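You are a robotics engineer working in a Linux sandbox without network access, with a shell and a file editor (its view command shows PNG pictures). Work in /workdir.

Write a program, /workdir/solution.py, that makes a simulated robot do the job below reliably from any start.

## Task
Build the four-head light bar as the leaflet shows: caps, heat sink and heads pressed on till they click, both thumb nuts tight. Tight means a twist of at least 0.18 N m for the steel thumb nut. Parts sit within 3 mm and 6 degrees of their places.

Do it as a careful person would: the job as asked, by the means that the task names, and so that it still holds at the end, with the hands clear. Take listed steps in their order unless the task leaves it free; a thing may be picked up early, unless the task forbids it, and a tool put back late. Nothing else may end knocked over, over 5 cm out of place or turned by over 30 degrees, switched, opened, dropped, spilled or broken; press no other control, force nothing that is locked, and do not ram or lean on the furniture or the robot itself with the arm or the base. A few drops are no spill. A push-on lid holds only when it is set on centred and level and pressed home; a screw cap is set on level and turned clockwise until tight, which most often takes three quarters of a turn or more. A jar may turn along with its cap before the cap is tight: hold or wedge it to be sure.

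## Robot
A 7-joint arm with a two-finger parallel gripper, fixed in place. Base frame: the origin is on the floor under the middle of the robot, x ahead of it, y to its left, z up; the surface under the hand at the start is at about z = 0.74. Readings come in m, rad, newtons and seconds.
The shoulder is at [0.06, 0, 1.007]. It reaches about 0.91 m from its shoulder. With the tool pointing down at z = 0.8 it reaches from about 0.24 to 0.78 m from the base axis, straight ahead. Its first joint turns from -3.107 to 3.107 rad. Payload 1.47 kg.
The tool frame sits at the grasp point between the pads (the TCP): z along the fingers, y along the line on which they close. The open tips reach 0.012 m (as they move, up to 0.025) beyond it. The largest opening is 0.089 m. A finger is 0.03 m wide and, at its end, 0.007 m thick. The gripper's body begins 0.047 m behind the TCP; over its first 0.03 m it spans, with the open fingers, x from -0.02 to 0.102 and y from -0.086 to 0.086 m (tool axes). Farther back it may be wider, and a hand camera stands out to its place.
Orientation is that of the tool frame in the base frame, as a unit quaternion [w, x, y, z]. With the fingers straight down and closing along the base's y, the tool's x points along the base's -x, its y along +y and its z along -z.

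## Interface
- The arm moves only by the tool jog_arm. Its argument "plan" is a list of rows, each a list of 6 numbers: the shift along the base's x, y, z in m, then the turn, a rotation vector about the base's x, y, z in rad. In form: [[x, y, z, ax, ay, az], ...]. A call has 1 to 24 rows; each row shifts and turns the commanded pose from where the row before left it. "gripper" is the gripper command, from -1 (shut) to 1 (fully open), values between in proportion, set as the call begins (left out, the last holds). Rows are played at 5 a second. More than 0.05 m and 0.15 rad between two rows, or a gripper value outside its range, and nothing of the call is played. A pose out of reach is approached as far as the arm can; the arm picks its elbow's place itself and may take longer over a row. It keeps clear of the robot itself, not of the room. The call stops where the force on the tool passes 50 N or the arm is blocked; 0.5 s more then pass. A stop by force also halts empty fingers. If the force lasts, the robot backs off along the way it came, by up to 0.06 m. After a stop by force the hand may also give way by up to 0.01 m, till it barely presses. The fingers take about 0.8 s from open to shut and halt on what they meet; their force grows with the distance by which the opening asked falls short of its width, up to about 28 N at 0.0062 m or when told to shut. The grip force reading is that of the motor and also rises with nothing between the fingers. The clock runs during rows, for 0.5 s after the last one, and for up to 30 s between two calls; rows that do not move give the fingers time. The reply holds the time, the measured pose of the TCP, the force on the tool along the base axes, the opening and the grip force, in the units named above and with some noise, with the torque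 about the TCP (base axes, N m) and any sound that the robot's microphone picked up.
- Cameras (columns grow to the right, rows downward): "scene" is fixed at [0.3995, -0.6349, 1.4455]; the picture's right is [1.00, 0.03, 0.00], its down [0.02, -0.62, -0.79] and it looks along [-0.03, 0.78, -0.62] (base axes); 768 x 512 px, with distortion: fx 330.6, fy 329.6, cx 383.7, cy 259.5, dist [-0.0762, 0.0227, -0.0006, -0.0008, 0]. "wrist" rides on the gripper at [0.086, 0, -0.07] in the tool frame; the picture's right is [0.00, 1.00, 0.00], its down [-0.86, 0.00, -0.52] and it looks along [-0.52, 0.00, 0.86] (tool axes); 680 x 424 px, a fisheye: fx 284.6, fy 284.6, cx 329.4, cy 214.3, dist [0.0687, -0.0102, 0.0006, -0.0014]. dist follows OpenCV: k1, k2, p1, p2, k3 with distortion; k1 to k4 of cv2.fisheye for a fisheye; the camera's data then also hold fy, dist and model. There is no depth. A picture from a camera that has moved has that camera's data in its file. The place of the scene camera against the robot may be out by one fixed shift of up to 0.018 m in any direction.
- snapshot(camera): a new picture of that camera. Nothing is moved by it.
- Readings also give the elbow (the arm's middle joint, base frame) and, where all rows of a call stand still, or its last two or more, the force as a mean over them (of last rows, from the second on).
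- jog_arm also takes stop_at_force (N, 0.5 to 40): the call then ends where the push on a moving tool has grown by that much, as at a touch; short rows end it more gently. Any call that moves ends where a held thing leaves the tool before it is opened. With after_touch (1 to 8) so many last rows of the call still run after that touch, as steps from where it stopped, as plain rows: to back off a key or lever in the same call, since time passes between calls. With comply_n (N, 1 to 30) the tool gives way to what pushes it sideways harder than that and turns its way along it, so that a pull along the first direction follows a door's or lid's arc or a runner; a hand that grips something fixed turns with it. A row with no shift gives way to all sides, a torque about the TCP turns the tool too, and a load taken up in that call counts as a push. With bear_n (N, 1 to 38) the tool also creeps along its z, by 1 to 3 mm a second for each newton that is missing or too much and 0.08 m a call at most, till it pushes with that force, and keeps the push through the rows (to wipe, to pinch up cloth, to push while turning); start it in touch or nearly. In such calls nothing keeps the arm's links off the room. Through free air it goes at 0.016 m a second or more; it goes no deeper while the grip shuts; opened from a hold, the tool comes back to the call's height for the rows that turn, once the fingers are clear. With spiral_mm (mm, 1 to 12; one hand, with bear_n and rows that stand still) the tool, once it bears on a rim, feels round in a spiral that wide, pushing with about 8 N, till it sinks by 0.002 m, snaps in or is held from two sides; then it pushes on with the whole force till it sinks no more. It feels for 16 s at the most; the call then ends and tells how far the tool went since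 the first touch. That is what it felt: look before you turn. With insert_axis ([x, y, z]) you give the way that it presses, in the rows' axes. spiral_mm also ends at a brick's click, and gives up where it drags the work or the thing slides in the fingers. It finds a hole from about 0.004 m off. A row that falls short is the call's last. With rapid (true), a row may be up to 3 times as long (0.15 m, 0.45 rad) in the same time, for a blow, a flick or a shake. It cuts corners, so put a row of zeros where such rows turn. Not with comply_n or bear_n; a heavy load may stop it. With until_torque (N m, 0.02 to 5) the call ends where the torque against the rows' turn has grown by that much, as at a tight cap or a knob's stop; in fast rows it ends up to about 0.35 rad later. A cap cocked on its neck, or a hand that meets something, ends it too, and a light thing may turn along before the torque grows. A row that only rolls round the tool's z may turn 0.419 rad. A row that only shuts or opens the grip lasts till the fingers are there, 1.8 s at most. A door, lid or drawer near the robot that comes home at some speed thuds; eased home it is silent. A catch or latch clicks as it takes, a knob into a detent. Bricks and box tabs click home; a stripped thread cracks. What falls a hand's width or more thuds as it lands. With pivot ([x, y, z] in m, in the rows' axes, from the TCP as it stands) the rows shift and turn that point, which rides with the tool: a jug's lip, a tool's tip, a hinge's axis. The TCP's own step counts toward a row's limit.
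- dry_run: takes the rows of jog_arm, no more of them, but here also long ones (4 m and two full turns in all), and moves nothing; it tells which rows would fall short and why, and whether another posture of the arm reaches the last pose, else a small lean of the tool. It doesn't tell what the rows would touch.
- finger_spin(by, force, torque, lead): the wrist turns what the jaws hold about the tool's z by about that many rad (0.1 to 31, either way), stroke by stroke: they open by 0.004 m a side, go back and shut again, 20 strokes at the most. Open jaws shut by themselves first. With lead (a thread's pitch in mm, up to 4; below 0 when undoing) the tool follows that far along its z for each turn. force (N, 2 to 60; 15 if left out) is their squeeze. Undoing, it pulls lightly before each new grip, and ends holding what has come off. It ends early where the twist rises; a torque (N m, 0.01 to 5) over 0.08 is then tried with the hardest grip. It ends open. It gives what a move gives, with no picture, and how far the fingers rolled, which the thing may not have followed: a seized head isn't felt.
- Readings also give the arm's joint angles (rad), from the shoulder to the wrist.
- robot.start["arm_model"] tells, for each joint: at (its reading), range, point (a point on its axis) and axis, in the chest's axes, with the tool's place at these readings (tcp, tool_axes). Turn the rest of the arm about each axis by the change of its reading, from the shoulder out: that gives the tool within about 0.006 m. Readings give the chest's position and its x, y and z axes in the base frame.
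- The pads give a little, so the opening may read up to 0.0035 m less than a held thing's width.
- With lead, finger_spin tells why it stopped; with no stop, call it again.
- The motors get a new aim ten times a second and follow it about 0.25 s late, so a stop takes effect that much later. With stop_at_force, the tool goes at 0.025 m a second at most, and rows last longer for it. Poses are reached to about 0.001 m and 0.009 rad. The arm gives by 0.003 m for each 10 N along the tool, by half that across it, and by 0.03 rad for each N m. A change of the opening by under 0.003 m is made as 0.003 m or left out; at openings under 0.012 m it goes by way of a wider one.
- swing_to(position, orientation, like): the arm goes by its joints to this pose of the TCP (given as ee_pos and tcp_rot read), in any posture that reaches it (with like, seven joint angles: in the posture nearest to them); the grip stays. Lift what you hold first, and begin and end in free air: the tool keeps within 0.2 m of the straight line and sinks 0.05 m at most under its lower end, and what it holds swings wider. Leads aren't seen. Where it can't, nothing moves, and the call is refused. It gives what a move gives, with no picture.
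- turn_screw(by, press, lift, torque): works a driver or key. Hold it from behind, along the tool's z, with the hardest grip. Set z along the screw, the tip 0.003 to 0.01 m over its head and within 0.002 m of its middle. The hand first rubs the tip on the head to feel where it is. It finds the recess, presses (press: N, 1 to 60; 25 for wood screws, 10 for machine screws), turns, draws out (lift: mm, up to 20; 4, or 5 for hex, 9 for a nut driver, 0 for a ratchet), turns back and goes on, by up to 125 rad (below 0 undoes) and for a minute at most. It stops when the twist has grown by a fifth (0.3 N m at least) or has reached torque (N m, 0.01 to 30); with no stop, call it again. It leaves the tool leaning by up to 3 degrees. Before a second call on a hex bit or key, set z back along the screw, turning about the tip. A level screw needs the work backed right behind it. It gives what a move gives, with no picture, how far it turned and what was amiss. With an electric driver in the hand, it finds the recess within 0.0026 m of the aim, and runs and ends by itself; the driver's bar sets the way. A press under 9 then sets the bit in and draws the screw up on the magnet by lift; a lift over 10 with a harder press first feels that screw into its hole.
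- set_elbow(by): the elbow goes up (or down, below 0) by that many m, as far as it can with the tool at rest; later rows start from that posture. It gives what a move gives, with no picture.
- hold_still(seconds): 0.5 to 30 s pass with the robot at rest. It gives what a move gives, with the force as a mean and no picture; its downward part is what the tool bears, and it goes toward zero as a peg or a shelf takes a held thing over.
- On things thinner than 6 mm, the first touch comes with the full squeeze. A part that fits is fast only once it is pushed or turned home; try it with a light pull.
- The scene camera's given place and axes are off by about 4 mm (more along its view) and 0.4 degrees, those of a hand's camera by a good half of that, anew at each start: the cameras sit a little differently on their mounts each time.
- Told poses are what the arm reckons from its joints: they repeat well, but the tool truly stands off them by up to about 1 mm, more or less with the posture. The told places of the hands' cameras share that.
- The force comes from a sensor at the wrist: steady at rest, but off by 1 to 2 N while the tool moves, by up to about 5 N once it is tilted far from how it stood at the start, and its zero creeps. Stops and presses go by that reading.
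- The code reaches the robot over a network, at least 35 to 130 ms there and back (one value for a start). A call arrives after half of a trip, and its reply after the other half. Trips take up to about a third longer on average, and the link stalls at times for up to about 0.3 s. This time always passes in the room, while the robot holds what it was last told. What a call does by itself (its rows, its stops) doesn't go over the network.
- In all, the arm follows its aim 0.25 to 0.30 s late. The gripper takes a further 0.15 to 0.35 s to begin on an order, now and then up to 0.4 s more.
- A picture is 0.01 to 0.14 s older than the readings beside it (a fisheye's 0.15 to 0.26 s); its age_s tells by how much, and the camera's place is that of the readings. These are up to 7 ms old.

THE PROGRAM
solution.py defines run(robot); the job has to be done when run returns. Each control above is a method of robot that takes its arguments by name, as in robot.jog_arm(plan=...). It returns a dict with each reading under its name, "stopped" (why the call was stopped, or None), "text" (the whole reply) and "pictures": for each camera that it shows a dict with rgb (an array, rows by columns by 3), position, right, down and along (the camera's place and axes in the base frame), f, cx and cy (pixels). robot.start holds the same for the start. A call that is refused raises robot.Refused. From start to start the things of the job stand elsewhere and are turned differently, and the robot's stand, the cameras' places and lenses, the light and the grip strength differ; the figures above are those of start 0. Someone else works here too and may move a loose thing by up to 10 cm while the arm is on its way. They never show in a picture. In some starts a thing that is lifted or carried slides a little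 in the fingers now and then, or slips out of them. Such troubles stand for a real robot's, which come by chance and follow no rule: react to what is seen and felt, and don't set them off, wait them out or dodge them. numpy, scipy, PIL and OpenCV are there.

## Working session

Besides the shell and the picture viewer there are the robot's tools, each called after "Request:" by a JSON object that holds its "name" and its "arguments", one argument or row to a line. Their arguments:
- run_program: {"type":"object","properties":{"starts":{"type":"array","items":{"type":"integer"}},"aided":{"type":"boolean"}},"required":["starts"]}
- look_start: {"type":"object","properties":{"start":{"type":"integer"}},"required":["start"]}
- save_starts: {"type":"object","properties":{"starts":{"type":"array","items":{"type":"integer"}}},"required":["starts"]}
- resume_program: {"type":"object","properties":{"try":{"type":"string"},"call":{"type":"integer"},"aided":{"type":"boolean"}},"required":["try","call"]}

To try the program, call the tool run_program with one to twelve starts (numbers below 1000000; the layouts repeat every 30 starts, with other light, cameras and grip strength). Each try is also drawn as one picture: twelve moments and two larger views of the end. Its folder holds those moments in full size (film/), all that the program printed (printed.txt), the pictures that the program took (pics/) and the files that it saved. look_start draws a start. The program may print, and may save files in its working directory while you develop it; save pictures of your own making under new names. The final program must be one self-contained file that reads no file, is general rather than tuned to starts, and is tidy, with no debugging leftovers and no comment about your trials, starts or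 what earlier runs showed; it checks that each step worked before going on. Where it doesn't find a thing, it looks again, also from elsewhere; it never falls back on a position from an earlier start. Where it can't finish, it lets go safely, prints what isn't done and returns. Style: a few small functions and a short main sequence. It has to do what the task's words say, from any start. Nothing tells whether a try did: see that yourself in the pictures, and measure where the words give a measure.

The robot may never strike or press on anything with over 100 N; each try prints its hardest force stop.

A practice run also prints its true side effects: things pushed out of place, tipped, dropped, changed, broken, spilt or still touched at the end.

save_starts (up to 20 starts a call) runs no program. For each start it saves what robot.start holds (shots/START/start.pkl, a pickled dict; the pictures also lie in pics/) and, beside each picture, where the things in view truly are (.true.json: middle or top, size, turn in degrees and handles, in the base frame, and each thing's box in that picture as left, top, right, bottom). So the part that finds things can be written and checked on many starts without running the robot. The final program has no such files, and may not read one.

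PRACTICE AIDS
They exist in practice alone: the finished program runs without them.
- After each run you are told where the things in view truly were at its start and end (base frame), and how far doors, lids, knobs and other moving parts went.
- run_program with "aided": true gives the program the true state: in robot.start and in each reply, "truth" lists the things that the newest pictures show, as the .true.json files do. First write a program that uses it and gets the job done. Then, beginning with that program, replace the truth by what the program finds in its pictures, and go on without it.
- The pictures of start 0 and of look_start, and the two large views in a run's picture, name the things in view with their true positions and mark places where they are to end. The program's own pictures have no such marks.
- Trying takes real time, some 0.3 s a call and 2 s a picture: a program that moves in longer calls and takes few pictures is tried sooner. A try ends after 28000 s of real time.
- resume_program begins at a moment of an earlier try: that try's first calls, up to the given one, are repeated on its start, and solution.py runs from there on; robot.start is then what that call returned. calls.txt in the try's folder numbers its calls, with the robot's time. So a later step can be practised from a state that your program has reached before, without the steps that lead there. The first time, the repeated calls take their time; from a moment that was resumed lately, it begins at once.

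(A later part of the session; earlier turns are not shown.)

Request:
{"name": "run_program", "arguments": {
  "starts": [91,92,93,94,96,98,99,100,102,103,105,107],
  "aided": true
}}

```text
start 91: the program ran to its end; ended at 1208 s after 520 calls; force stops 0; side effects: none; picture: runs/017_start91/film.png
truly, at the start (base frame, m): white spacer sleeve middle [0.445, 0.381, 0.754], turned 87.0 degrees; white spacer sleeve middle [0.389, 0.32, 0.754], turned -85.0 degrees; white spacer sleeve middle [0.441, 0.315, 0.754], turned 47.0 degrees; white spacer sleeve middle [0.445, -0.145, 0.754], turned -27.0 degrees; tilt motor middle [0.641, 0.389, 0.757], turned 11.0 degrees; tilt motor middle [0.404, 0.474, 0.757], turned -115.0 degrees; small control board middle [0.599, 0.531, 0.746], turned 150.0 degrees; long bar cover middle [0.687, 0.036, 0.776], turned -89.0 degrees; blue stud cap middle [0.377, 0.235, 0.747], turned 164.0 degrees; blue stud cap middle [0.428, -0.233, 0.747], turned -120.0 degrees; blue stud cap middle [0.393, -0.117, 0.747], turned 174.0 degrees; blue stud cap middle [0.423, -0.082, 0.747], turned -43.0 degrees; heat sink middle [0.447, 0.03, 0.749], turned -178.0 degrees; steel thumb nut middle [0.542, 0.34, 0.747], turned -88.0 degrees; steel thumb nut middle [0.414, -0.041, 0.747], turned -103.0 degrees; pixel head middle [0.535, -0.273, 0.765], turned -113.0 degrees
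truly, at the end (base frame, m): long bar cover middle [0.536, 0.05, 0.812], turned -90.0 degrees; steel thumb nut middle [0.535, 0.258, 0.837], turned 180.0 degrees; steel thumb nut middle [0.535, -0.158, 0.837], turned -11.0 degrees; pixel head middle [0.535, -0.105, 0.857], turned -90.0 degrees; pixel head middle [0.535, -0.001, 0.857], turned -90.0 degrees; pixel head middle [0.535, 0.205, 0.857], turned 90.0 degrees; pixel head middle [0.535, 0.102, 0.857], turned 0.0 degrees; short bar chassis middle [0.535, 0.05, 0.793], turned -90.0 degrees; peg strip middle [0.43, 0.155, 0.748], turned -90.0 degrees; light bar leaflet middle [0.872, 0.001, 0.873], turned -88.0 degrees
The light bar is built.

start 92: the program ran to its end; ended at 1361 s after 611 calls; force stops 0; side effects: none; picture: runs/017_start92/film.png
truly, at the start (base frame, m): white spacer sleeve middle [0.449, 0.103, 0.754], turned 58.0 degrees; white spacer sleeve middle [0.426, 0.151, 0.747], turned -175.0 degrees; white spacer sleeve middle [0.401, 0.083, 0.754], turned -100.0 degrees; white spacer sleeve middle [0.405, 0.401, 0.754], turned 64.0 degrees; tilt motor middle [0.415, 0.491, 0.757], turned -137.0 degrees; tilt motor middle [0.492, 0.607, 0.757], turned -123.0 degrees; small control board middle [0.646, 0.635, 0.746], turned 147.0 degrees; long bar cover middle [0.68, 0.253, 0.776], turned -95.0 degrees; blue stud cap middle [0.439, -0.048, 0.747], turned 96.0 degrees; blue stud cap middle [0.526, -0.208, 0.747], turned 115.0 degrees; blue stud cap middle [0.634, -0.129, 0.747], turned 77.0 degrees; blue stud cap middle [0.412, 0.119, 0.747], turned 139.0 degrees; heat sink middle [0.349, 0.377, 0.749], turned -49.0 degrees; steel thumb nut middle [0.38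, 0.012, 0.747], turned 46.0 degrees; steel thumb nut middle [0.43, -0.187, 0.747], turned -58.0 degrees; pixel head middle [0.419, -0.111, 0.765], turned 119.0 degrees
truly, at the end (base frame, m): long bar cover middle [0.535, 0.15, 0.812], turned -90.0 degrees; steel thumb nut middle [0.534, 0.358, 0.837], turned -32.0 degrees; steel thumb nut middle [0.535, -0.058, 0.837], turned -54.0 degrees; pixel head middle [0.534, 0.202, 0.857], turned -89.0 degrees; pixel head middle [0.535, 0.098, 0.857], turned -180.0 degrees; pixel head middle [0.534, 0.305, 0.857], turned 0.0 degrees; pixel head middle [0.535, -0.005, 0.857], turned -90.0 degrees; short bar chassis middle [0.534, 0.15, 0.793], turned -90.0 degrees; peg strip middle [0.421, 0.251, 0.748], turned -88.0 degrees; light bar leaflet middle [0.926, 0.194, 0.873], turned -92.0 degrees
The light bar is built.

start 93: the program ran to its end; ended at 1313 s after 551 calls; force stops 0; side effects: none; picture: runs/017_start93/film.png
truly, at the start (base frame, m): white spacer sleeve middle [0.494, 0.566, 0.754], turned 124.0 degrees; white spacer sleeve middle [0.422, 0.533, 0.754], turned 141.0 degrees; white spacer sleeve middle [0.415, 0.2, 0.754], turned -58.0 degrees; white spacer sleeve middle [0.433, -0.041, 0.754], turned 110.0 degrees; tilt motor middle [0.578, 0.536, 0.757], turned 0.0 degrees; tilt motor middle [0.442, 0.441, 0.757], turned -158.0 degrees; small control board middle [0.716, 0.501, 0.746], turned 159.0 degrees; long bar cover middle [0.747, 0.177, 0.776], turned -89.0 degrees; blue stud cap middle [0.434, 0.313, 0.747], turned 27.0 degrees; blue stud cap middle [0.506, -0.105, 0.747], turned -24.0 degrees; blue stud cap middle [0.489, 0.144, 0.747], turned 3.0 degrees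; blue stud cap middle [0.794, -0.104, 0.747], turned -158.0 degrees; heat sink middle [0.438, 0.116, 0.749], turned 1.0 degrees; steel thumb nut middle [0.392, 0.361, 0.747], turned 124.0 degrees; steel thumb nut middle [0.487, 0.025, 0.747], turned 42.0 degrees; pixel head middle [0.582, -0.135, 0.765], turned -42.0 degrees
truly, at the end (base frame, m): long bar cover middle [0.586, 0.199, 0.812], turned -90.0 degrees; steel thumb nut middle [0.585, 0.408, 0.837], turned 47.0 degrees; steel thumb nut middle [0.585, -0.008, 0.837], turned -155.0 degrees; pixel head middle [0.585, 0.354, 0.857], turned 0.0 degrees; pixel head middle [0.585, 0.148, 0.857], turned 0.0 degrees; pixel head middle [0.585, 0.045, 0.857], turned 90.0 degrees; pixel head middle [0.585, 0.251, 0.857], turned 0.0 degrees; short bar chassis middle [0.585, 0.2, 0.793], turned -90.0 degrees; peg strip middle [0.48, 0.305, 0.748], turned -90.0 degrees; light bar leaflet middle [0.985, 0.253, 0.873], turned -95.0 degrees
The light bar is built.

start 94: the program ran to its end; ended at 1319 s after 587 calls; force stops 0; side effects: none; picture: runs/017_start94/film.png
truly, at the start (base frame, m): white spacer sleeve middle [0.363, -0.054, 0.754], turned 153.0 degrees; white spacer sleeve middle [0.425, 0.339, 0.754], turned -160.0 degrees; white spacer sleeve middle [0.431, -0.186, 0.754], turned 110.0 degrees; white spacer sleeve middle [0.349, 0.104, 0.754], turned 173.0 degrees; tilt motor middle [0.52, 0.381, 0.757], turned -2.0 degrees; tilt motor middle [0.638, 0.455, 0.757], turned -92.0 degrees; small control board middle [0.841, 0.307, 0.746], turned -88.0 degrees; long bar cover middle [0.708, 0.02, 0.776], turned -93.0 degrees; blue stud cap middle [0.43, -0.228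, 0.747], turned -172.0 degrees; blue stud cap middle [0.366, 0.249, 0.747], turned -96.0 degrees; blue stud cap middle [0.388, -0.142, 0.747], turned -111.0 degrees; blue stud cap middle [0.381, 0.121, 0.747], turned 98.0 degrees; heat sink middle [0.421, 0.277, 0.749], turned -33.0 degrees; steel thumb nut middle [0.412, 0.044, 0.747], turned 171.0 degrees; steel thumb nut middle [0.391, -0.277, 0.747], turned -23.0 degrees; pixel head middle [0.634, -0.307, 0.765], turned 98.0 degrees
truly, at the end (base frame, m): long bar cover middle [0.535, 0.051, 0.812], turned -90.0 degrees; steel thumb nut middle [0.535, -0.158, 0.837], turned -11.0 degrees; pixel head middle [0.574, -0.382, 0.765], turned -94.0 degrees; pixel head middle [0.535, -0.105, 0.857], turned -91.0 degrees
A setback: the sleeve is no longer where it was.
A setback: something is in the way where a part was to be put down.
A setback: something is in the way where a part was to be put down.
A setback: something is in the way where a part was to be put down.
A setback: something is in the way where a part was to be put down.
Stopped: a head could not be fitted. Not fitted: head

start 96: the program ran to its end; ended at 659 s after 431 calls; force stops 0; side effects: none; picture: runs/017_start96/film.png
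truly, at the start (base frame, m): white spacer sleeve middle [0.467, 0.405, 0.754], turned -5.0 degrees; white spacer sleeve middle [0.467, -0.193, 0.754], turned 100.0 degrees; white spacer sleeve middle [0.473, -0.107, 0.754], turned -2.0 degrees; white spacer sleeve middle [0.428, 0.098, 0.754], turned 13.0 degrees; tilt motor middle [0.579, 0.352, 0.757], turned 3.0 degrees; tilt motor middle [0.798, 0.263, 0.757], turned 174.0 degrees; small control board middle [0.542, 0.437, 0.746], turned 116.0 degrees; long bar cover middle [0.744, -0.044, 0.776], turned -89.0 degrees; blue stud cap middle [0.487, 0.006, 0.747], turned -9.0 degrees; blue stud cap middle [0.421, 0.024, 0.747], turned -91.0 degrees; blue stud cap middle [0.438, -0.257, 0.747], turned -139.0 degrees; blue stud cap middle [0.845, -0.218, 0.747], turned -24.0 degrees; heat sink middle [0.405, -0.042, 0.749], turned -114.0 degrees; steel thumb nut middle [0.467, 0.297, 0.747], turned -85.0 degrees; steel thumb nut middle [0.458, -0.041, 0.747], turned 91.0 degrees; pixel head middle [0.76, -0.438, 0.765], turned 116.0 degrees
truly, at the end (base frame, m): white spacer sleeve middle [0.622, 0.154, 0.794], turned -51.0 degrees; white spacer sleeve middle [0.548, -0.053, 0.794], turned 129.0 degrees; white spacer sleeve middle [0.622, -0.054, 0.794], turned -29.0 degrees; white spacer sleeve middle [0.548, 0.154, 0.794], turned -1.0 degrees; tilt motor middle [0.585, 0.154, 0.798], turned 0.0 degrees; tilt motor middle [0.666, 0.286, 0.769], turned -173.0 degrees; small control board middle [0.587, 0.525, 0.746], turned 110.0 degrees; long bar cover middle [0.744, -0.044, 0.776], turned -89.0 degrees; blue stud cap middle [0.487, 0.006, 0.747], turned -9.0 degrees; blue stud cap middle [0.421, 0.024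, 0.747], turned -91.0 degrees; blue stud cap middle [0.438, -0.257, 0.747], turned -139.0 degrees; blue stud cap middle [0.845, -0.218, 0.747], turned -24.0 degrees; heat sink middle [0.405, -0.042, 0.749], turned -114.0 degrees; steel thumb nut middle [0.467, 0.297, 0.747], turned -85.0 degrees; steel thumb nut middle [0.458, -0.041, 0.747], turned 91.0 degrees; pixel head middle [0.76, -0.438, 0.765], turned 116.0 degrees
A setback: the motor slipped out.
A setback: no motor is to be seen.
A setback: no motor is to be seen.
A setback: no motor is to be seen.
A setback: no motor is to be seen.
Stopped: a motor could not be fitted. Not fitted: motor, cap, cap, cap, cap, board, heat sink, cover, thumb nut, thumb nut, head, head, head, head

start 98: the program ran to its end; ended at 1486 s after 740 calls; force stops 0; side effects: none; picture: runs/017_start98/film.png
truly, at the start (base frame, m): white spacer sleeve middle [0.4, 0.164, 0.754], turned 36.0 degrees; white spacer sleeve middle [0.121, 0.464, 0.754], turned 86.0 degrees; white spacer sleeve middle [0.136, 0.368, 0.754], turned 46.0 degrees; white spacer sleeve middle [0.272, 0.273, 0.754], turned 43.0 degrees; tilt motor middle [0.23, 0.778, 0.757], turned -56.0 degrees; tilt motor middle [0.09, 0.766, 0.757], turned -176.0 degrees; small control board middle [0.136, 0.599, 0.746], turned 120.0 degrees; long bar cover middle [0.47, 0.483, 0.776], turned -41.0 degrees; blue stud cap middle [0.155, 0.341, 0.747], turned -72.0 degrees; blue stud cap middle [0.651, 0.129, 0.747], turned 2.0 degrees; blue stud cap middle [0.396, 0.209, 0.747], turned 98.0 degrees; blue stud cap middle [0.638, 0.455, 0.747], turned 64.0 degrees; heat sink middle [0.493, 0.144, 0.749], turned -131.0 degrees; steel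 thumb nut middle [0.083, 0.429, 0.747], turned 73.0 degrees; steel thumb nut middle [0.331, 0.29, 0.747], turned -19.0 degrees; pixel head middle [0.317, 0.203, 0.765], turned -159.0 degrees
truly, at the end (base frame, m): long bar cover middle [0.378, 0.379, 0.812], turned -45.0 degrees; steel thumb nut middle [0.231, 0.525, 0.837], turned -11.0 degrees; steel thumb nut middle [0.525, 0.231, 0.837], turned 146.0 degrees; pixel head middle [0.282, 0.207, 0.765], turned -143.0 degrees; pixel head middle [0.415, 0.341, 0.857], turned 135.0 degrees; pixel head middle [0.341, 0.414, 0.857], turned 45.0 degrees; pixel head middle [0.488, 0.268, 0.857], turned 44.0 degrees
A setback: no head is to be seen.
A setback: no head is to be seen.
A setback: no head is to be seen.
A setback: no head is to be seen.
Stopped: a head could not be fitted. Not fitted: head

start 99: the program ran to its end; ended at 1472 s after 680 calls; force stops 0; side effects: none; picture: runs/017_start99/film.png
truly, at the start (base frame, m): white spacer sleeve middle [0.478, 0.467, 0.754], turned 36.0 degrees; white spacer sleeve middle [0.48, 0.538, 0.754], turned -88.0 degrees; white spacer sleeve middle [0.371, 0.104, 0.754], turned -46.0 degrees; white spacer sleeve middle [0.767, 0.318, 0.754], turned 106.0 degrees; tilt motor middle [0.396, 0.456, 0.757], turned 0.0 degrees; tilt motor middle [0.581, 0.639, 0.757], turned -27.0 degrees; long bar cover middle [0.671, 0.194, 0.776], turned -91.0 degrees; blue stud cap middle [0.421, 0.098, 0.747], turned 110.0 degrees; blue stud cap middle [0.347, -0.05, 0.747], turned -75.0 degrees; blue stud cap middle [0.694, -0.067, 0.747], turned 18.0 degrees; blue stud cap middle [0.361, -0.212, 0.747], turned 178.0 degrees; heat sink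 middle [0.375, 0.003, 0.749], turned -170.0 degrees; steel thumb nut middle [0.361, 0.188, 0.747], turned -125.0 degrees; steel thumb nut middle [0.37, 0.321, 0.747], turned 84.0 degrees; pixel head middle [0.648, -0.326, 0.765], turned -147.0 degrees; pixel head middle [0.597, -0.093, 0.765], turned 6.0 degrees
truly, at the end (base frame, m): long bar cover middle [0.535, 0.201, 0.812], turned -90.0 degrees; steel thumb nut middle [0.535, -0.008, 0.837], turned 171.0 degrees; steel thumb nut middle [0.535, 0.408, 0.837], turned -10.0 degrees; pixel head middle [0.535, 0.148, 0.857], turned -89.0 degrees; pixel head middle [0.535, 0.355, 0.857], turned 90.0 degrees; pixel head middle [0.535, 0.045, 0.857], turned -90.0 degrees; pixel head middle [0.535, 0.252, 0.857], turned 180.0 degrees; short bar chassis middle [0.535, 0.2, 0.793], turned -90.0 degrees; peg strip middle [0.43, 0.305, 0.748], turned -90.0 degrees
A setback: the sleeve is no longer where it was.
The light bar is built.

start 100: the program ran to its end; ended at 1592 s after 811 calls; force stops 0; side effects: none; picture: runs/017_start100/film.png
truly, at the start (base frame, m): white spacer sleeve middle [0.362, 0.165, 0.754], turned -61.0 degrees; white spacer sleeve middle [0.355, 0.269, 0.754], turned -13.0 degrees; white spacer sleeve middle [0.396, 0.375, 0.754], turned -83.0 degrees; white spacer sleeve middle [0.355, 0.303, 0.754], turned -29.0 degrees; tilt motor middle [0.444, 0.506, 0.757], turned -175.0 degrees; tilt motor middle [0.454, 0.605, 0.757], turned -155.0 degrees; small control board middle [0.615, 0.587, 0.746], turned 163.0 degrees; long bar cover middle [0.708, 0.206, 0.776], turned -90.0 degrees; blue stud cap middle [0.446, 0.191, 0.747], turned 15.0 degrees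; blue stud cap middle [0.445, 0.008, 0.747], turned -138.0 degrees; blue stud cap middle [0.387, 0.088, 0.747], turned -27.0 degrees; blue stud cap middle [0.439, -0.235, 0.747], turned -77.0 degrees; heat sink middle [0.533, -0.116, 0.749], turned 67.0 degrees; steel thumb nut middle [0.43, 0.065, 0.747], turned 121.0 degrees; steel thumb nut middle [0.406, 0.146, 0.747], turned 169.0 degrees; pixel head middle [0.657, -0.308, 0.765], turned 58.0 degrees
truly, at the end (base frame, m): long bar cover middle [0.536, 0.2, 0.812], turned -90.0 degrees; steel thumb nut middle [0.535, -0.008, 0.837], turned 126.0 degrees; steel thumb nut middle [0.535, 0.408, 0.837], turned 65.0 degrees; pixel head middle [0.535, 0.045, 0.857], turned 90.0 degrees; pixel head middle [0.535, 0.356, 0.857], turned -90.0 degrees; pixel head middle [0.535, 0.148, 0.857], turned 0.0 degrees; pixel head middle [0.535, 0.252, 0.857], turned -90.0 degrees; short bar chassis middle [0.535, 0.2, 0.793], turned -90.0 degrees; peg strip middle [0.43, 0.305, 0.748], turned -90.0 degrees
A setback: the cap slipped out.
A setback: the head slipped out.
A setback: the head slipped out.
A setback: the head slipped out.
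A setback: the head slipped out.
The light bar is built.

start 102: the program ran to its end; ended at 1267 s after 547 calls; force stops 0; side effects: none; picture: runs/017_start102/film.png
truly, at the start (base frame, m): white spacer sleeve middle [0.276, 0.225, 0.754], turned -161.0 degrees; white spacer sleeve middle [0.44, 0.279, 0.754], turned 101.0 degrees; white spacer sleeve middle [0.281, -0.041, 0.754], turned -174.0 degrees; white spacer sleeve middle [0.68, 0.047, 0.754], turned 51.0 degrees; tilt motor middle [0.648, 0.413, 0.757], turned -1.0 degrees; tilt motor middle [0.397, 0.408, 0.757], turned -157.0 degrees; small control board middle [0.539, 0.322, 0.746], turned -4.0 degrees; long bar cover middle [0.571, 0.005, 0.776], turned -91.0 degrees; blue stud cap middle [0.268, -0.303, 0.747], turned -25.0 degrees; blue stud cap middle [0.337, -0.017, 0.747], turned -37.0 degrees; blue stud cap middle [0.263, 0.079, 0.747], turned -100.0 degrees; blue stud cap middle [0.418, -0.368, 0.747], turned -55.0 degrees; heat sink middle [0.346, -0.131, 0.749], turned -49.0 degrees; steel thumb nut middle [0.248, -0.206, 0.747], turned -52.0 degrees; steel thumb nut middle [0.334, 0.26, 0.747], turned 40.0 degrees; pixel head middle [0.322, -0.223, 0.765], turned 90.0 degrees
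truly, at the end (base frame, m): long bar cover middle [0.436, 0.001, 0.812], turned -90.0 degrees; steel thumb nut middle [0.435, -0.208, 0.837], turned -41.0 degrees; steel thumb nut middle [0.435, 0.208, 0.837], turned -101.0 degrees; pixel head middle [0.435, 0.052, 0.857], turned -89.0 degrees; pixel head middle [0.435, 0.155, 0.857], turned 90.0 degrees; pixel head middle [0.435, -0.155, 0.857], turned 180.0 degrees; pixel head middle [0.435, -0.052, 0.857], turned -180.0 degrees; short bar chassis middle [0.435, 0.0, 0.793], turned -90.0 degrees; peg strip middle [0.33, 0.105, 0.748], turned -90.0 degrees; light bar leaflet middle [0.832, 0.064, 0.873], turned -87.0 degrees
The light bar is built.

start 103: the program ran to its end; ended at 1562 s after 711 calls; force stops 0; side effects: none; picture: runs/017_start103/film.png
truly, at the start (base frame, m): white spacer sleeve middle [0.385, 0.157, 0.754], turned -99.0 degrees; white spacer sleeve middle [0.36, 0.2, 0.754], turned -101.0 degrees; white spacer sleeve middle [0.383, 0.346, 0.754], turned -95.0 degrees; white spacer sleeve middle [0.395, 0.068, 0.754], turned -65.0 degrees; tilt motor middle [0.675, 0.471, 0.757], turned 122.0 degrees; tilt motor middle [0.407, 0.621, 0.757], turned -177.0 degrees; small control board middle [0.466, 0.486, 0.746], turned -17.0 degrees; long bar cover middle [0.674, 0.165, 0.776], turned -86.0 degrees; blue stud cap middle [0.419, 0.142, 0.747], turned 57.0 degrees; blue stud cap middle [0.395, 0.441, 0.747], turned 84.0 degrees; blue stud cap middle [0.398, -0.163, 0.747], turned 15.0 degrees; blue stud cap middle [0.442, 0.03, 0.747], turned 5.0 degrees; heat sink middle [0.371, -0.076, 0.749], turned 72.0 degrees; steel thumb nut middle [0.36, 0.021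, 0.747], turned 77.0 degrees; steel thumb nut middle [0.339, 0.291, 0.747], turned -10.0 degrees; pixel head middle [0.671, -0.246, 0.765], turned -173.0 degrees
truly, at the end (base frame, m): long bar cover middle [0.535, 0.151, 0.812], turned -90.0 degrees; steel thumb nut middle [0.535, -0.058, 0.837], turned -147.0 degrees; steel thumb nut middle [0.533, 0.358, 0.837], turned -126.0 degrees; pixel head middle [0.534, 0.202, 0.857], turned -180.0 degrees; pixel head middle [0.535, -0.005, 0.857], turned 90.0 degrees; pixel head middle [0.534, 0.098, 0.857], turned 89.0 degrees; pixel head middle [0.534, 0.305, 0.857], turned 90.0 degrees; short bar chassis middle [0.534, 0.15, 0.793], turned -90.0 degrees; peg strip middle [0.43, 0.255, 0.748], turned -90.0 degrees
A setback: the fingers didn't get hold of the motor.
A setback: the motor slipped out.
A setback: the thumb nut is no longer where it was.
A setback: the head slipped out.
The light bar is built.

start 105: the program ran to its end; ended at 1447 s after 630 calls; force stops 0; side effects: none; picture: runs/017_start105/film.png
truly, at the start (base frame, m): white spacer sleeve middle [0.418, 0.177, 0.754], turned 137.0 degrees; white spacer sleeve middle [0.497, 0.188, 0.754], turned 146.0 degrees; white spacer sleeve middle [0.402, 0.467, 0.754], turned -48.0 degrees; white spacer sleeve middle [0.405, 0.242, 0.754], turned -128.0 degrees; tilt motor middle [0.521, 0.504, 0.757], turned -174.0 degrees; tilt motor middle [0.587, 0.695, 0.757], turned 81.0 degrees; small control board middle [0.638, 0.542, 0.746], turned -6.0 degrees; long bar cover middle [0.719, 0.193, 0.776], turned -91.0 degrees; blue stud cap middle [0.465, 0.121, 0.747], turned -111.0 degrees; blue stud cap middle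 [0.505, 0.149, 0.747], turned 60.0 degrees; blue stud cap middle [0.495, -0.106, 0.747], turned -31.0 degrees; blue stud cap middle [0.446, 0.042, 0.747], turned -77.0 degrees; heat sink middle [0.426, 0.122, 0.749], turned 98.0 degrees; steel thumb nut middle [0.4, -0.049, 0.747], turned -13.0 degrees; steel thumb nut middle [0.467, 0.432, 0.747], turned -49.0 degrees; pixel head middle [0.788, -0.18, 0.765], turned -43.0 degrees
truly, at the end (base frame, m): long bar cover middle [0.586, 0.2, 0.812], turned -90.0 degrees; steel thumb nut middle [0.585, -0.008, 0.837], turned -29.0 degrees; steel thumb nut middle [0.585, 0.408, 0.837], turned 158.0 degrees; pixel head middle [0.585, 0.355, 0.857], turned 0.0 degrees; pixel head middle [0.585, 0.252, 0.857], turned -179.0 degrees; pixel head middle [0.585, 0.045, 0.857], turned 90.0 degrees; pixel head middle [0.585, 0.148, 0.857], turned -90.0 degrees; short bar chassis middle [0.585, 0.2, 0.793], turned -90.0 degrees; peg strip middle [0.48, 0.305, 0.748], turned -90.0 degrees; light bar leaflet middle [0.949, 0.28, 0.873], turned -77.0 degrees
A setback: the cap is no longer where it was.
A setback: something is in the hand's way.
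The light bar is built.

start 107: the program ran to its end; ended at 1375 s after 713 calls; force stops 1, the hardest at 50 N; side effects: none; picture: runs/017_start107/film.png
truly, at the start (base frame, m): white spacer sleeve middle [0.257, 0.607, 0.754], turned 121.0 degrees; white spacer sleeve middle [0.286, 0.502, 0.754], turned 58.0 degrees; white spacer sleeve middle [0.345, 0.257, 0.754], turned 39.0 degrees; white spacer sleeve middle [0.529, 0.04, 0.754], turned 61.0 degrees; tilt motor middle [0.228, 0.729, 0.757], turned 42.0 degrees; tilt motor middle [0.183, 0.465, 0.757], turned -131.0 degrees; small control board middle [0.35, 0.575, 0.746], turned 47.0 degrees; long bar cover middle [0.639, 0.429, 0.776], turned -43.0 degrees; blue stud cap middle [0.275, 0.331, 0.747], turned -149.0 degrees; blue stud cap middle [0.554, 0.08, 0.747], turned 143.0 degrees; blue stud cap middle [0.511, 0.206, 0.747], turned -128.0 degrees; blue stud cap middle [0.831, 0.141, 0.747], turned 81.0 degrees; heat sink middle [0.377, 0.225, 0.749], turned 94.0 degrees; steel thumb nut middle [0.265, 0.44, 0.747], turned -163.0 degrees; steel thumb nut middle [0.473, 0.132, 0.747], turned 153.0 degrees; pixel head middle [0.667, -0.049, 0.765], turned 149.0 degrees
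truly, at the end (base frame, m): long bar cover middle [0.521, 0.308, 0.812], turned -45.0 degrees; steel thumb nut middle [0.373, 0.455, 0.837], turned 79.0 degrees; steel thumb nut middle [0.668, 0.161, 0.837], turned 171.0 degrees; pixel head middle [0.613, 0.102, 0.765], turned 135.0 degrees; pixel head middle [0.596, 0.161, 0.855], turned -46.0 degrees; pixel head middle [0.906, 0.042, 0.765], turned 26.0 degrees; pixel head middle [0.63, 0.198, 0.857], turned -46.0 degrees; short bar chassis middle [0.52, 0.308, 0.793], turned -45.0 degrees; peg strip middle [0.371, 0.308, 0.748], turned -45.0 degrees; light bar leaflet middle [0.836, 0.521, 0.873], turned -42.0 degrees
A setback: the head isn't home.
A setback: the head isn't home.
A setback: something is in the hand's way.
A setback: the head isn't home.
Stopped: a head could not be fitted. Not fitted: head, head, head, head
```

```bash
cd /workdir; for s in 91 92 93 94 96 98 99 100 102 103 105 107; do python tmp/sumlog.py 017 $s | grep -E "=====|!!|SHORT|slip|sl[1-9]|sl-[2-9]|sp\(.*sp\(" | cut -c1-520; done
```

```text
===== runs/017_start91
#252 cap hov 0.63 cl -0.21/0.62 g13.7 sl-3.1/0.65 su(0.1,0.4,71.0) <snap> pu(-0.1,0.5,69.6) PR 0.499 c1
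#384 thumb nut hov 0.96 cl -1.03/0.48 g25.2 sl-2.9/0.75 su(0.2,0.1,101.6) sp(-0.3,2.0,95.5) spin18.8 spin15.7 spin3.84 PR 0.599 c0
===== runs/017_start92
#60 sleeve hov 0.98 cl -0.69/0.78 g14.8 sl-2.0/0.79 su(-0.2,0.6,39.5) PR -0.06 c0
===== runs/017_start93
===== runs/017_start94
#61 sleeve hov 0.98 cl -2.13/0.04 !!#70 the sleeve is no longer where it was SHORT
#255 cap hov 0.83 cl -0.6/0.83 g13.9 sl-2.7/0.81 su(0.2,0.1,69.4) <snap> pu(0.6,-0.0,68.2) PR 0.542 c1
#276 cap hov 0.86 cl -0.85/0.73 g13.9 sl-2.9/0.72 su(-0.1,0.5,70.9) <snap> pu(0.2,0.2,69.7) PR 0.742 c1
#322 cap hov 0.8 cl -0.69/0.79 g13.6 sl-2.1/0.63 su(-0.1,-0.0,71.1) <snap> pu(0.4,-0.2,69.6) PR 0.842 c1
#561 head w50p7l0.3s0 hov 0.85 cl -1.16/0.65 g50 parked !!#575 something is in the way where a part was t parked !!#577 something is in the way where a part was t parked !!#579 something is in the way where a part was t parked !!#581 something is in the way where a part was t parked
===== runs/017_start96
#127 motor w44p7l0.5s0 hov 0.96 cl -0.6/0.85 g44.1 slip [-260.84,56.83,109.2,1.79,0.0] !!#140 the motor slipped out truth [(' motor',[-302.0,-6.0,17.0],0),(' motor',[-236.0,81.0,29.0],38)] SHORT
#226 motor hov 0.99 cl 0.11/0.79 g44.1 sl-0.6/0.38 su(-0.0,-0.2,40.5) PR -0.16 c0 !!#249 no motor is to be seen SHORT !!#310 no motor is to be seen SHORT !!#370 no motor is to be seen SHORT !!#430 no motor is to be seen
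===== runs/017_start98
 SHORT
#256 cap hov 0.86 cl 0.24/0.70 g13.5 sl-2.2/0.70 su(0.0,-0.1,70.5) <snap> pu(0.1,0.2,69.4) PR -0.29 c1
#395 cover hov 0.65 cl -1.36/0.53 g39.9 sl-2.4/0.47 su(-0.4,0.2,35.6) PR -0.29 c0
#531 head hov 0.92 cl -0.38/0.63 g50.2 sl-0.2/0.6 su(0.3,-0.4,103.4) sp(0.3,-0.7,97.1) <snap> pu(0.4,-0.8,91.8) PR -1.01 c1 !!#558 no head is to be seen SHORT !!#619 no head is to be seen SHORT !!#679 no head is to be seen SHORT !!#739 no head is to be seen
===== runs/017_start99
#62 sleeve hov 1 cl 0/0 !!#71 the sleeve is no longer where it was
#179 sleeve w15p4l-0.1s0 hov 0.94 cl -0.31/0.89 g13.9 parked SHORT
===== runs/017_start100
#39 sleeve hov 0.98 cl -0.01/0.76 g14.8 sl-2.0/0.76 su(0.6,0.9,56.1) pu(0.2,0.9,39.7) PR 0.036 c0
#257 cap hov 0.83 cl 0.27/0.85 g14 slip [91.46,-114.23,39.0,-0.62,0.0] !!#270 the cap slipped out truth [('sleeve',[104.0,-37.0,53.0],0),(' motor',[104.0,0,57.0],0),('ud cap',[124.0,-120,6.0],0),('ud cap',[104.0,-37.0,76.0],0),('mb nut',[136.0,-105.0,6.0],0),('mb nut',[55.0,-129.0,6.0],0)]
#492 head hov 0.86 cl -1.18/0.54 g50.1 sl3.0/0.40 su(0.4,-0.1,103.3) sp(0.6,-0.6,97.3) <snap> pu(0.7,-0.2,91.1) PR -0.32 c1
#517 head hov 0.93 cl -1.01/0.59 g50.1 <thud> slip [66.87,-56.55,128.1,0.07,0.0] !!#531 the head slipped out truth [('sleeve',[104.0,-37.0,53.0],0),('sleeve',[104.0,37.0,53.0],0),(' motor',[104.0,0,57.0],0),(' board',[0,0,53.0],0),(' cover',[1.0,1.0,71.0],0),('ud cap',[104.0,37.0,76.0],0),('ud cap',[104.0,-37.0,76.0],0),('t sink',[0,0,60.0],0),('l head',[156.0,0,116.0],1)]
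#574 head hov 0.92 cl -0.09/0.53 g50.1 <thud> slip [52.55,85.42,114.71,1.44,0.01] !!#586 the head slipped out truth [('sleeve',[104.0,37.0,53.0],0),(' motor',[104.0,0,57.0],0),(' board',[0,0,53.0],0),(' cover',[1.0,1.0,71.0],0),('ud cap',[104.0,37.0,76.0],0),('t sink',[0,0,60.0],0)]
#652 head hov 0.90 cl -0.83/0.54 g50.1 slip [243.87,164.43,21.7,0.56,0.0] !!#664 the head slipped out truth []
#728 head w50p7l-0.1s0 hov 0.53 cl -0.68/0.24 g50.1 slip [322.37,-84.9,30.33,0.2,0.01] !!#742 the head slipped out truth []
===== runs/017_start102
===== runs/017_start103
#168 motor w44p20l0.6s-0.55 hov 0.97 cl -0.2/0.98 gap 64 !!#179 the fingers didn't get hold of the motor
#227 motor hov 0.97 cl -0.39/0.75 g44 slip [404.23,-40.56,22.1,-0.44,0.0] !!#238 the motor slipped out truth [(' motor',[444.0,-11.0,16.0],0)]
#325 cap hov 0.96 cl -0.26/0.98 g13.6 sl-2.5/0.62 su(0.6,-0.0,76.4) sp(0.5,-0.4,70.8) <snap> pu(0.4,-0.5,69.5) PR 0.132 c1
#489 thumb nut hov 0.96 cl 0/0 !!#499 the thumb nut is no longer where it was
#555 head hov 0.86 cl -0.73/0.54 g49.9 sl4.9/0.63 su(0.1,0.1,104.4) sp(0.4,-0.3,98.3) <snap> pu(0.3,0.8,91.7) PR -0.59 c1
#579 head hov 0.93 cl -0.57/0.57 g49.9 slip [63.53,138.6,84.7,0.19,0.01] !!#592 the head slipped out truth [('sleeve',[103.0,37.0,53.0],0),('ud cap',[103.0,36.0,76.0],0)]
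===== runs/017_start105
#208 cap hov 0.89 cl 0/0 !!#217 the cap is no longer where it was
#341 board w50p7l0.6s0 hov 0.73 !!#348 something is in the hand's way
===== runs/017_start107
#297 board hov 0.78 cl -0.48/0.73 g49.6 sl3.8/0.72 su(-0.1,-0.3,48.3) sp(0.1,-1.3,45.2) PR -0.83 c0
#416 head hov 0.95 cl -1.08/0.65 g50 sl-1.0/0.53 su(0.1,0.1,100.4) pu(0.1,0.7,95.4) <snap> PR -3.16 c1 !!#439 the head isn't home truth [('sleeve',[104.0,36.0,53.0],0),('sleeve',[104.0,-38.0,53.0],0),(' motor',[104.0,-1.0,57.0],0),('ud cap',[104.0,-38.0,76.0],0),('ud cap',[103.0,37.0,76.0],0),('mb nut',[208.0,0,96.0],0)] SHORT
#509 head hov 0.94 cl -0.74/0.64 g50 sl-1.0/0.72 su(1.8,-2.9,124.1) sp(1.3,-17.8,120.4) sl-0.6/0.50 su(1.7,-16.5,121.6) sp(0.6,-49.0,90.4) pu(1.0,-49.1,90.2) PR -1.36 c0 !!#534 the head isn't home truth [('sleeve',[103.0,37.0,53.0],0),('sleeve',[104.0,-38.0,53.0],0),(' motor',[103.0,0,57.0],0),('ud cap',[104.0,-38.0,76.0],0),('ud cap',[103.0,37.0,76.0],0),('mb nut',[208.0,0,96.0],0),('l head',[211.0,-80,24.0],90)] SHORT
#602 head w50p7l0.7s0 hov 0.81 !!#608 something is in the hand's way SHORT
#684 head hov 0.91 cl -1.36/0.66 g50 sl-1.9/0.59 su(2.7,-2.7,126.6) sp(2.9,-18.2,122.4) sl-0.9/0.46 su(3.0,-22.1,121.9) sp(3.0,-48.4,91.4) pu(3.0,-48.4,91.1) PR -3.16 c0 !!#712 the head isn't home
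```

```bash
cd /workdir && for c in 531 586 664 742 270; do grep -E "^#($((c-2))|$((c-1))|$c) " runs/017_start100/calls.log | sed 's/J\[[^]]*\]//' | cut -c1-260; echo; done; grep -h "left the tool" runs/017_start{96,103}/calls.log | sed 's/J\[[^]]*\]//' | cut -c1-260; python tmp/sumlog.py 017 100 | tail -12 | sed 's/truth.*//' | cut -c1-250; grep -h stock runs/017_start100/log.txt | tail -4 | cut -c1-300
```

```text
#529 1182.4 jog_arm 1 [0.0, 0.0, 0.0, 0.0, 0.0, 0.0] {'gripper': -1.0} -> [0.6347, -0.228, 0.7853] F[0.3, -0.3, 0.1] M[0.05, 0.05, -0.01] g0.0501   {}
#530 1188.2 jog_arm 24 [-0.2236, 0.2694, 0.0718, 0.0052, -0.0031, 0.0313] {} -> [0.4108, 0.0417, 0.8578] F[0.2, -0.4, -0.9] M[0.08, 0.04, -0.01] g0.0501   {}
#531 1190.1 jog_arm 10 [0.1243, 0.1077, 0.061, 0.0024, 0.0007, -0.0149] {} -> [0.4787, 0.1342, 0.9134] F[0.3, -0.2, -0.2] M[0.04, 0.06, -0.01] g0.0112  stopped in row 7: the held thing left the tool {'heard': 'thud'}

#584 1249.7 snapshot 0 [0] {} -> None FNone MNone gNone JNone  {'taken': ''}
#585 1251.8 jog_arm 1 [0.0, 0.0, 0.0, 0.0, 0.0, 0.0] {'gripper': -1.0} -> [0.6079, -0.1072, 0.7858] F[-0.1, -0.4, 0.1] M[0.07, 0.0, -0.01] g0.0501   {}
#586 1256.8 jog_arm 24 [-0.0559, 0.256, 0.1328, 0.002, -0.0019, 0.8793] {} -> [0.6195, 0.1484, 0.9005] F[0.4, -0.2, 0.3] M[0.05, 0.08, -0.02] g0.0151  stopped in row 21: the held thing left the tool {'heard': 'thud'}

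#662 1363.7 snapshot 0 [0] {} -> None FNone MNone gNone JNone  {'taken': ''}
#663 1365.8 jog_arm 1 [0.0, 0.0, 0.0, 0.0, 0.0, 0.0] {'gripper': -1.0} -> [0.7229, -0.1002, 0.7857] F[0.3, -0.5, 0.2] M[0.1, 0.06, -0.01] g0.0501   {}
#664 1368.0 jog_arm 24 [-0.0999, 0.3507, 0.1188, -0.0017, -0.0, 0.9905] {} -> [0.6995, -0.0426, 0.8074] F[0.2, -0.5, 0.1] M[0.09, 0.04, 0.0] g0.0336  stopped in row 5: the held thing left the tool {}

#740 1483.0 jog_arm 24 [-0.0612, -0.0726, 0.0284, 0.3158, 0.0431, -2.0351] {} -> [0.3899, 0.0381, 0.8124] F[0.1, -0.4, -0.6] M[0.07, 0.05, 0.0] g0.0501   {}
#741 1488.4 jog_arm 24 [0.0108, -0.1203, -0.0006, 0.387, 0.0405, -2.7206] {} -> [0.4017, -0.0831, 0.8113] F[0.6, -0.6, 0.0] M[0.09, 0.09, 0.0] g0.0501   {}
#742 1491.7 jog_arm 13 [0.0516, -0.036, -0.0054, 0.2131, 0.0231, -1.3384] {} -> [0.4529, -0.1207, 0.8142] F[-7.5, -0.8, 18.0] M[-0.26, 0.34, 0.04] g0.0423   {}

#268 446.8 snapshot 0 [0] {} -> None FNone MNone gNone JNone  {'taken': ''}
#269 448.4 jog_arm 1 [0.0, 0.0, 0.0, 0.0, 0.0, 0.0] {'gripper': -1.0} -> [0.4457, 0.0084, 0.7698] F[0.5, 0.1, 0.0] M[-0.02, 0.08, 0.01] g0.014   {}
#270 451.3 jog_arm 24 [0.0278, 0.2569, 0.0945, 0.0014, -0.0028, -1.7057] {} -> [0.4212, 0.1088, 0.8088] F[0.5, 0.1, 0.0] M[-0.01, 0.07, -0.01] g0.0  stopped in row 11: the held thing left the tool {}

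#140 237.3 jog_arm 24 [-0.3181, 0.2098, 0.0374, 0.0095, 0.0071, 0.9088] {} -> [0.6427, 0.3109, 0.8909] F[0.2, -0.3, -0.2] M[0.04, 0.01, 0.02] g0.0255  stopped in row 11: the held thing left the tool {}
#238 441.5 jog_arm 24 [-0.1089, 0.3643, 0.0385, -0.0, 0.0, 1.4274] {} -> [0.4947, -0.2541, 0.8087] F[0.4, 0.1, -0.3] M[-0.01, 0.07, -0.02] g0.0333  stopped in row 4: the held thing left the tool {}
#592 1361.7 jog_arm 23 [-0.1448, 0.2448, 0.1328, 0.0002, -0.0041, -0.2588] {} -> [0.6738, 0.0869, 0.8694] F[0.5, 0.8, 0.0] M[-0.12, 0.06, -0.03] g0.0067  stopped in row 15: the held thing left the tool {}
#392 heat sink hov 1 cl -0.5/0.96 g24.1 sl-0.6/1.02 su(-0.1,-0.4,52.9) pu(0.0,0.5,52.5) <snap> PR -0.29 c1
#416 cover hov 0.72 cl -0.75/0.59 g40 sl-1.0/0.75 su(0.4,0.1,36.0) PR -0.39 c0
#440 thumb nut hov 0.98 cl -0.58/0.72 g24.1 sl-0.0/1.07 su(0.8,0.0,96.1) spin18.5 spin15.7 spin3.57 PR 0.102 c0
#465 thumb nut hov 0.95 cl -0.21/0.74 g26 sl-0.8/1.06 su(0.8,0.6,96.6) spin17.9 spin15.7 spin4.71 PR 0.202 c0
#492 head hov 0.86 cl -1.18/0.54 g50.1 sl3.0/0.40 su(0.4,-0.1,103.3) sp(0.6,-0.6,97.3) <snap> pu(0.7,-0.2,91.1) PR -0.32 c1
#517 head hov 0.93 cl -1.01/0.59 g50.1 <thud> slip [66.87,-56.55,128.1,0.07,0.0] !!#531 the head slipped out 
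#574 head hov 0.92 cl -0.09/0.53 g50.1 <thud> slip [52.55,85.42,114.71,1.44,0.01] !!#586 the head slipped out 
#629 head hov 0.78 cl -0.88/0.40 g50.1 sl-0.2/0.34 su(0.2,0.3,102.9) sp(0.8,0.1,96.7) <snap> pu(0.7,0.5,91.5) PR -0.72 c1
#652 head hov 0.90 cl -0.83/0.54 g50.1 slip [243.87,164.43,21.7,0.56,0.0] !!#664 the head slipped out 
#707 head hov 0.94 cl -0.44/0.61 g50.1 sl-0.4/0.39 su(0.7,0.5,100.4) <snap> pu(0.6,0.4,91.8) PR -0.42 c1
#728 head w50p7l-0.1s0 hov 0.53 cl -0.68/0.24 g50.1 slip [322.37,-84.9,30.33,0.2,0.01] !!#742 the head slipped out 
#785 head hov 0.97 cl -0.59/0.63 g50.1 sl-0.0/0.50 su(-0.1,0.2,104.4) sp(0.4,-0.7,98.0) <snap> pu(0.3,-0.5,91.6) PR -0.62 c1
#574 1234s/2640 stock head [309, 73] (0.71, 0.91); head [301, 188] (0.8, 0.8); head [91, -86] (0.45, 0.63); peg strip [-105, -105] (0.76, 0.66); leaflet [119, 366] (0.52, 0.88)
#629 1301s/2764 stock head [301, 188] (0.76, 0.83); head [54, 125] (0.69, 0.89); head [91, -86] (0.48, 0.68); peg strip [-105, -105] (0.76, 0.66); leaflet [119, 366] (0.52, 0.88)
#707 1415s/3003 stock head [299, 185] (0.66, 0.89); head [91, -86] (0.48, 0.67); peg strip [-105, -105] (0.76, 0.66); leaflet [119, 366] (0.52, 0.88)
#785 1538s/3180 stock head [321, -87] (0.67, 0.89); peg strip [-105, -105] (0.76, 0.66); leaflet [119, 366] (0.52, 0.88)
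```

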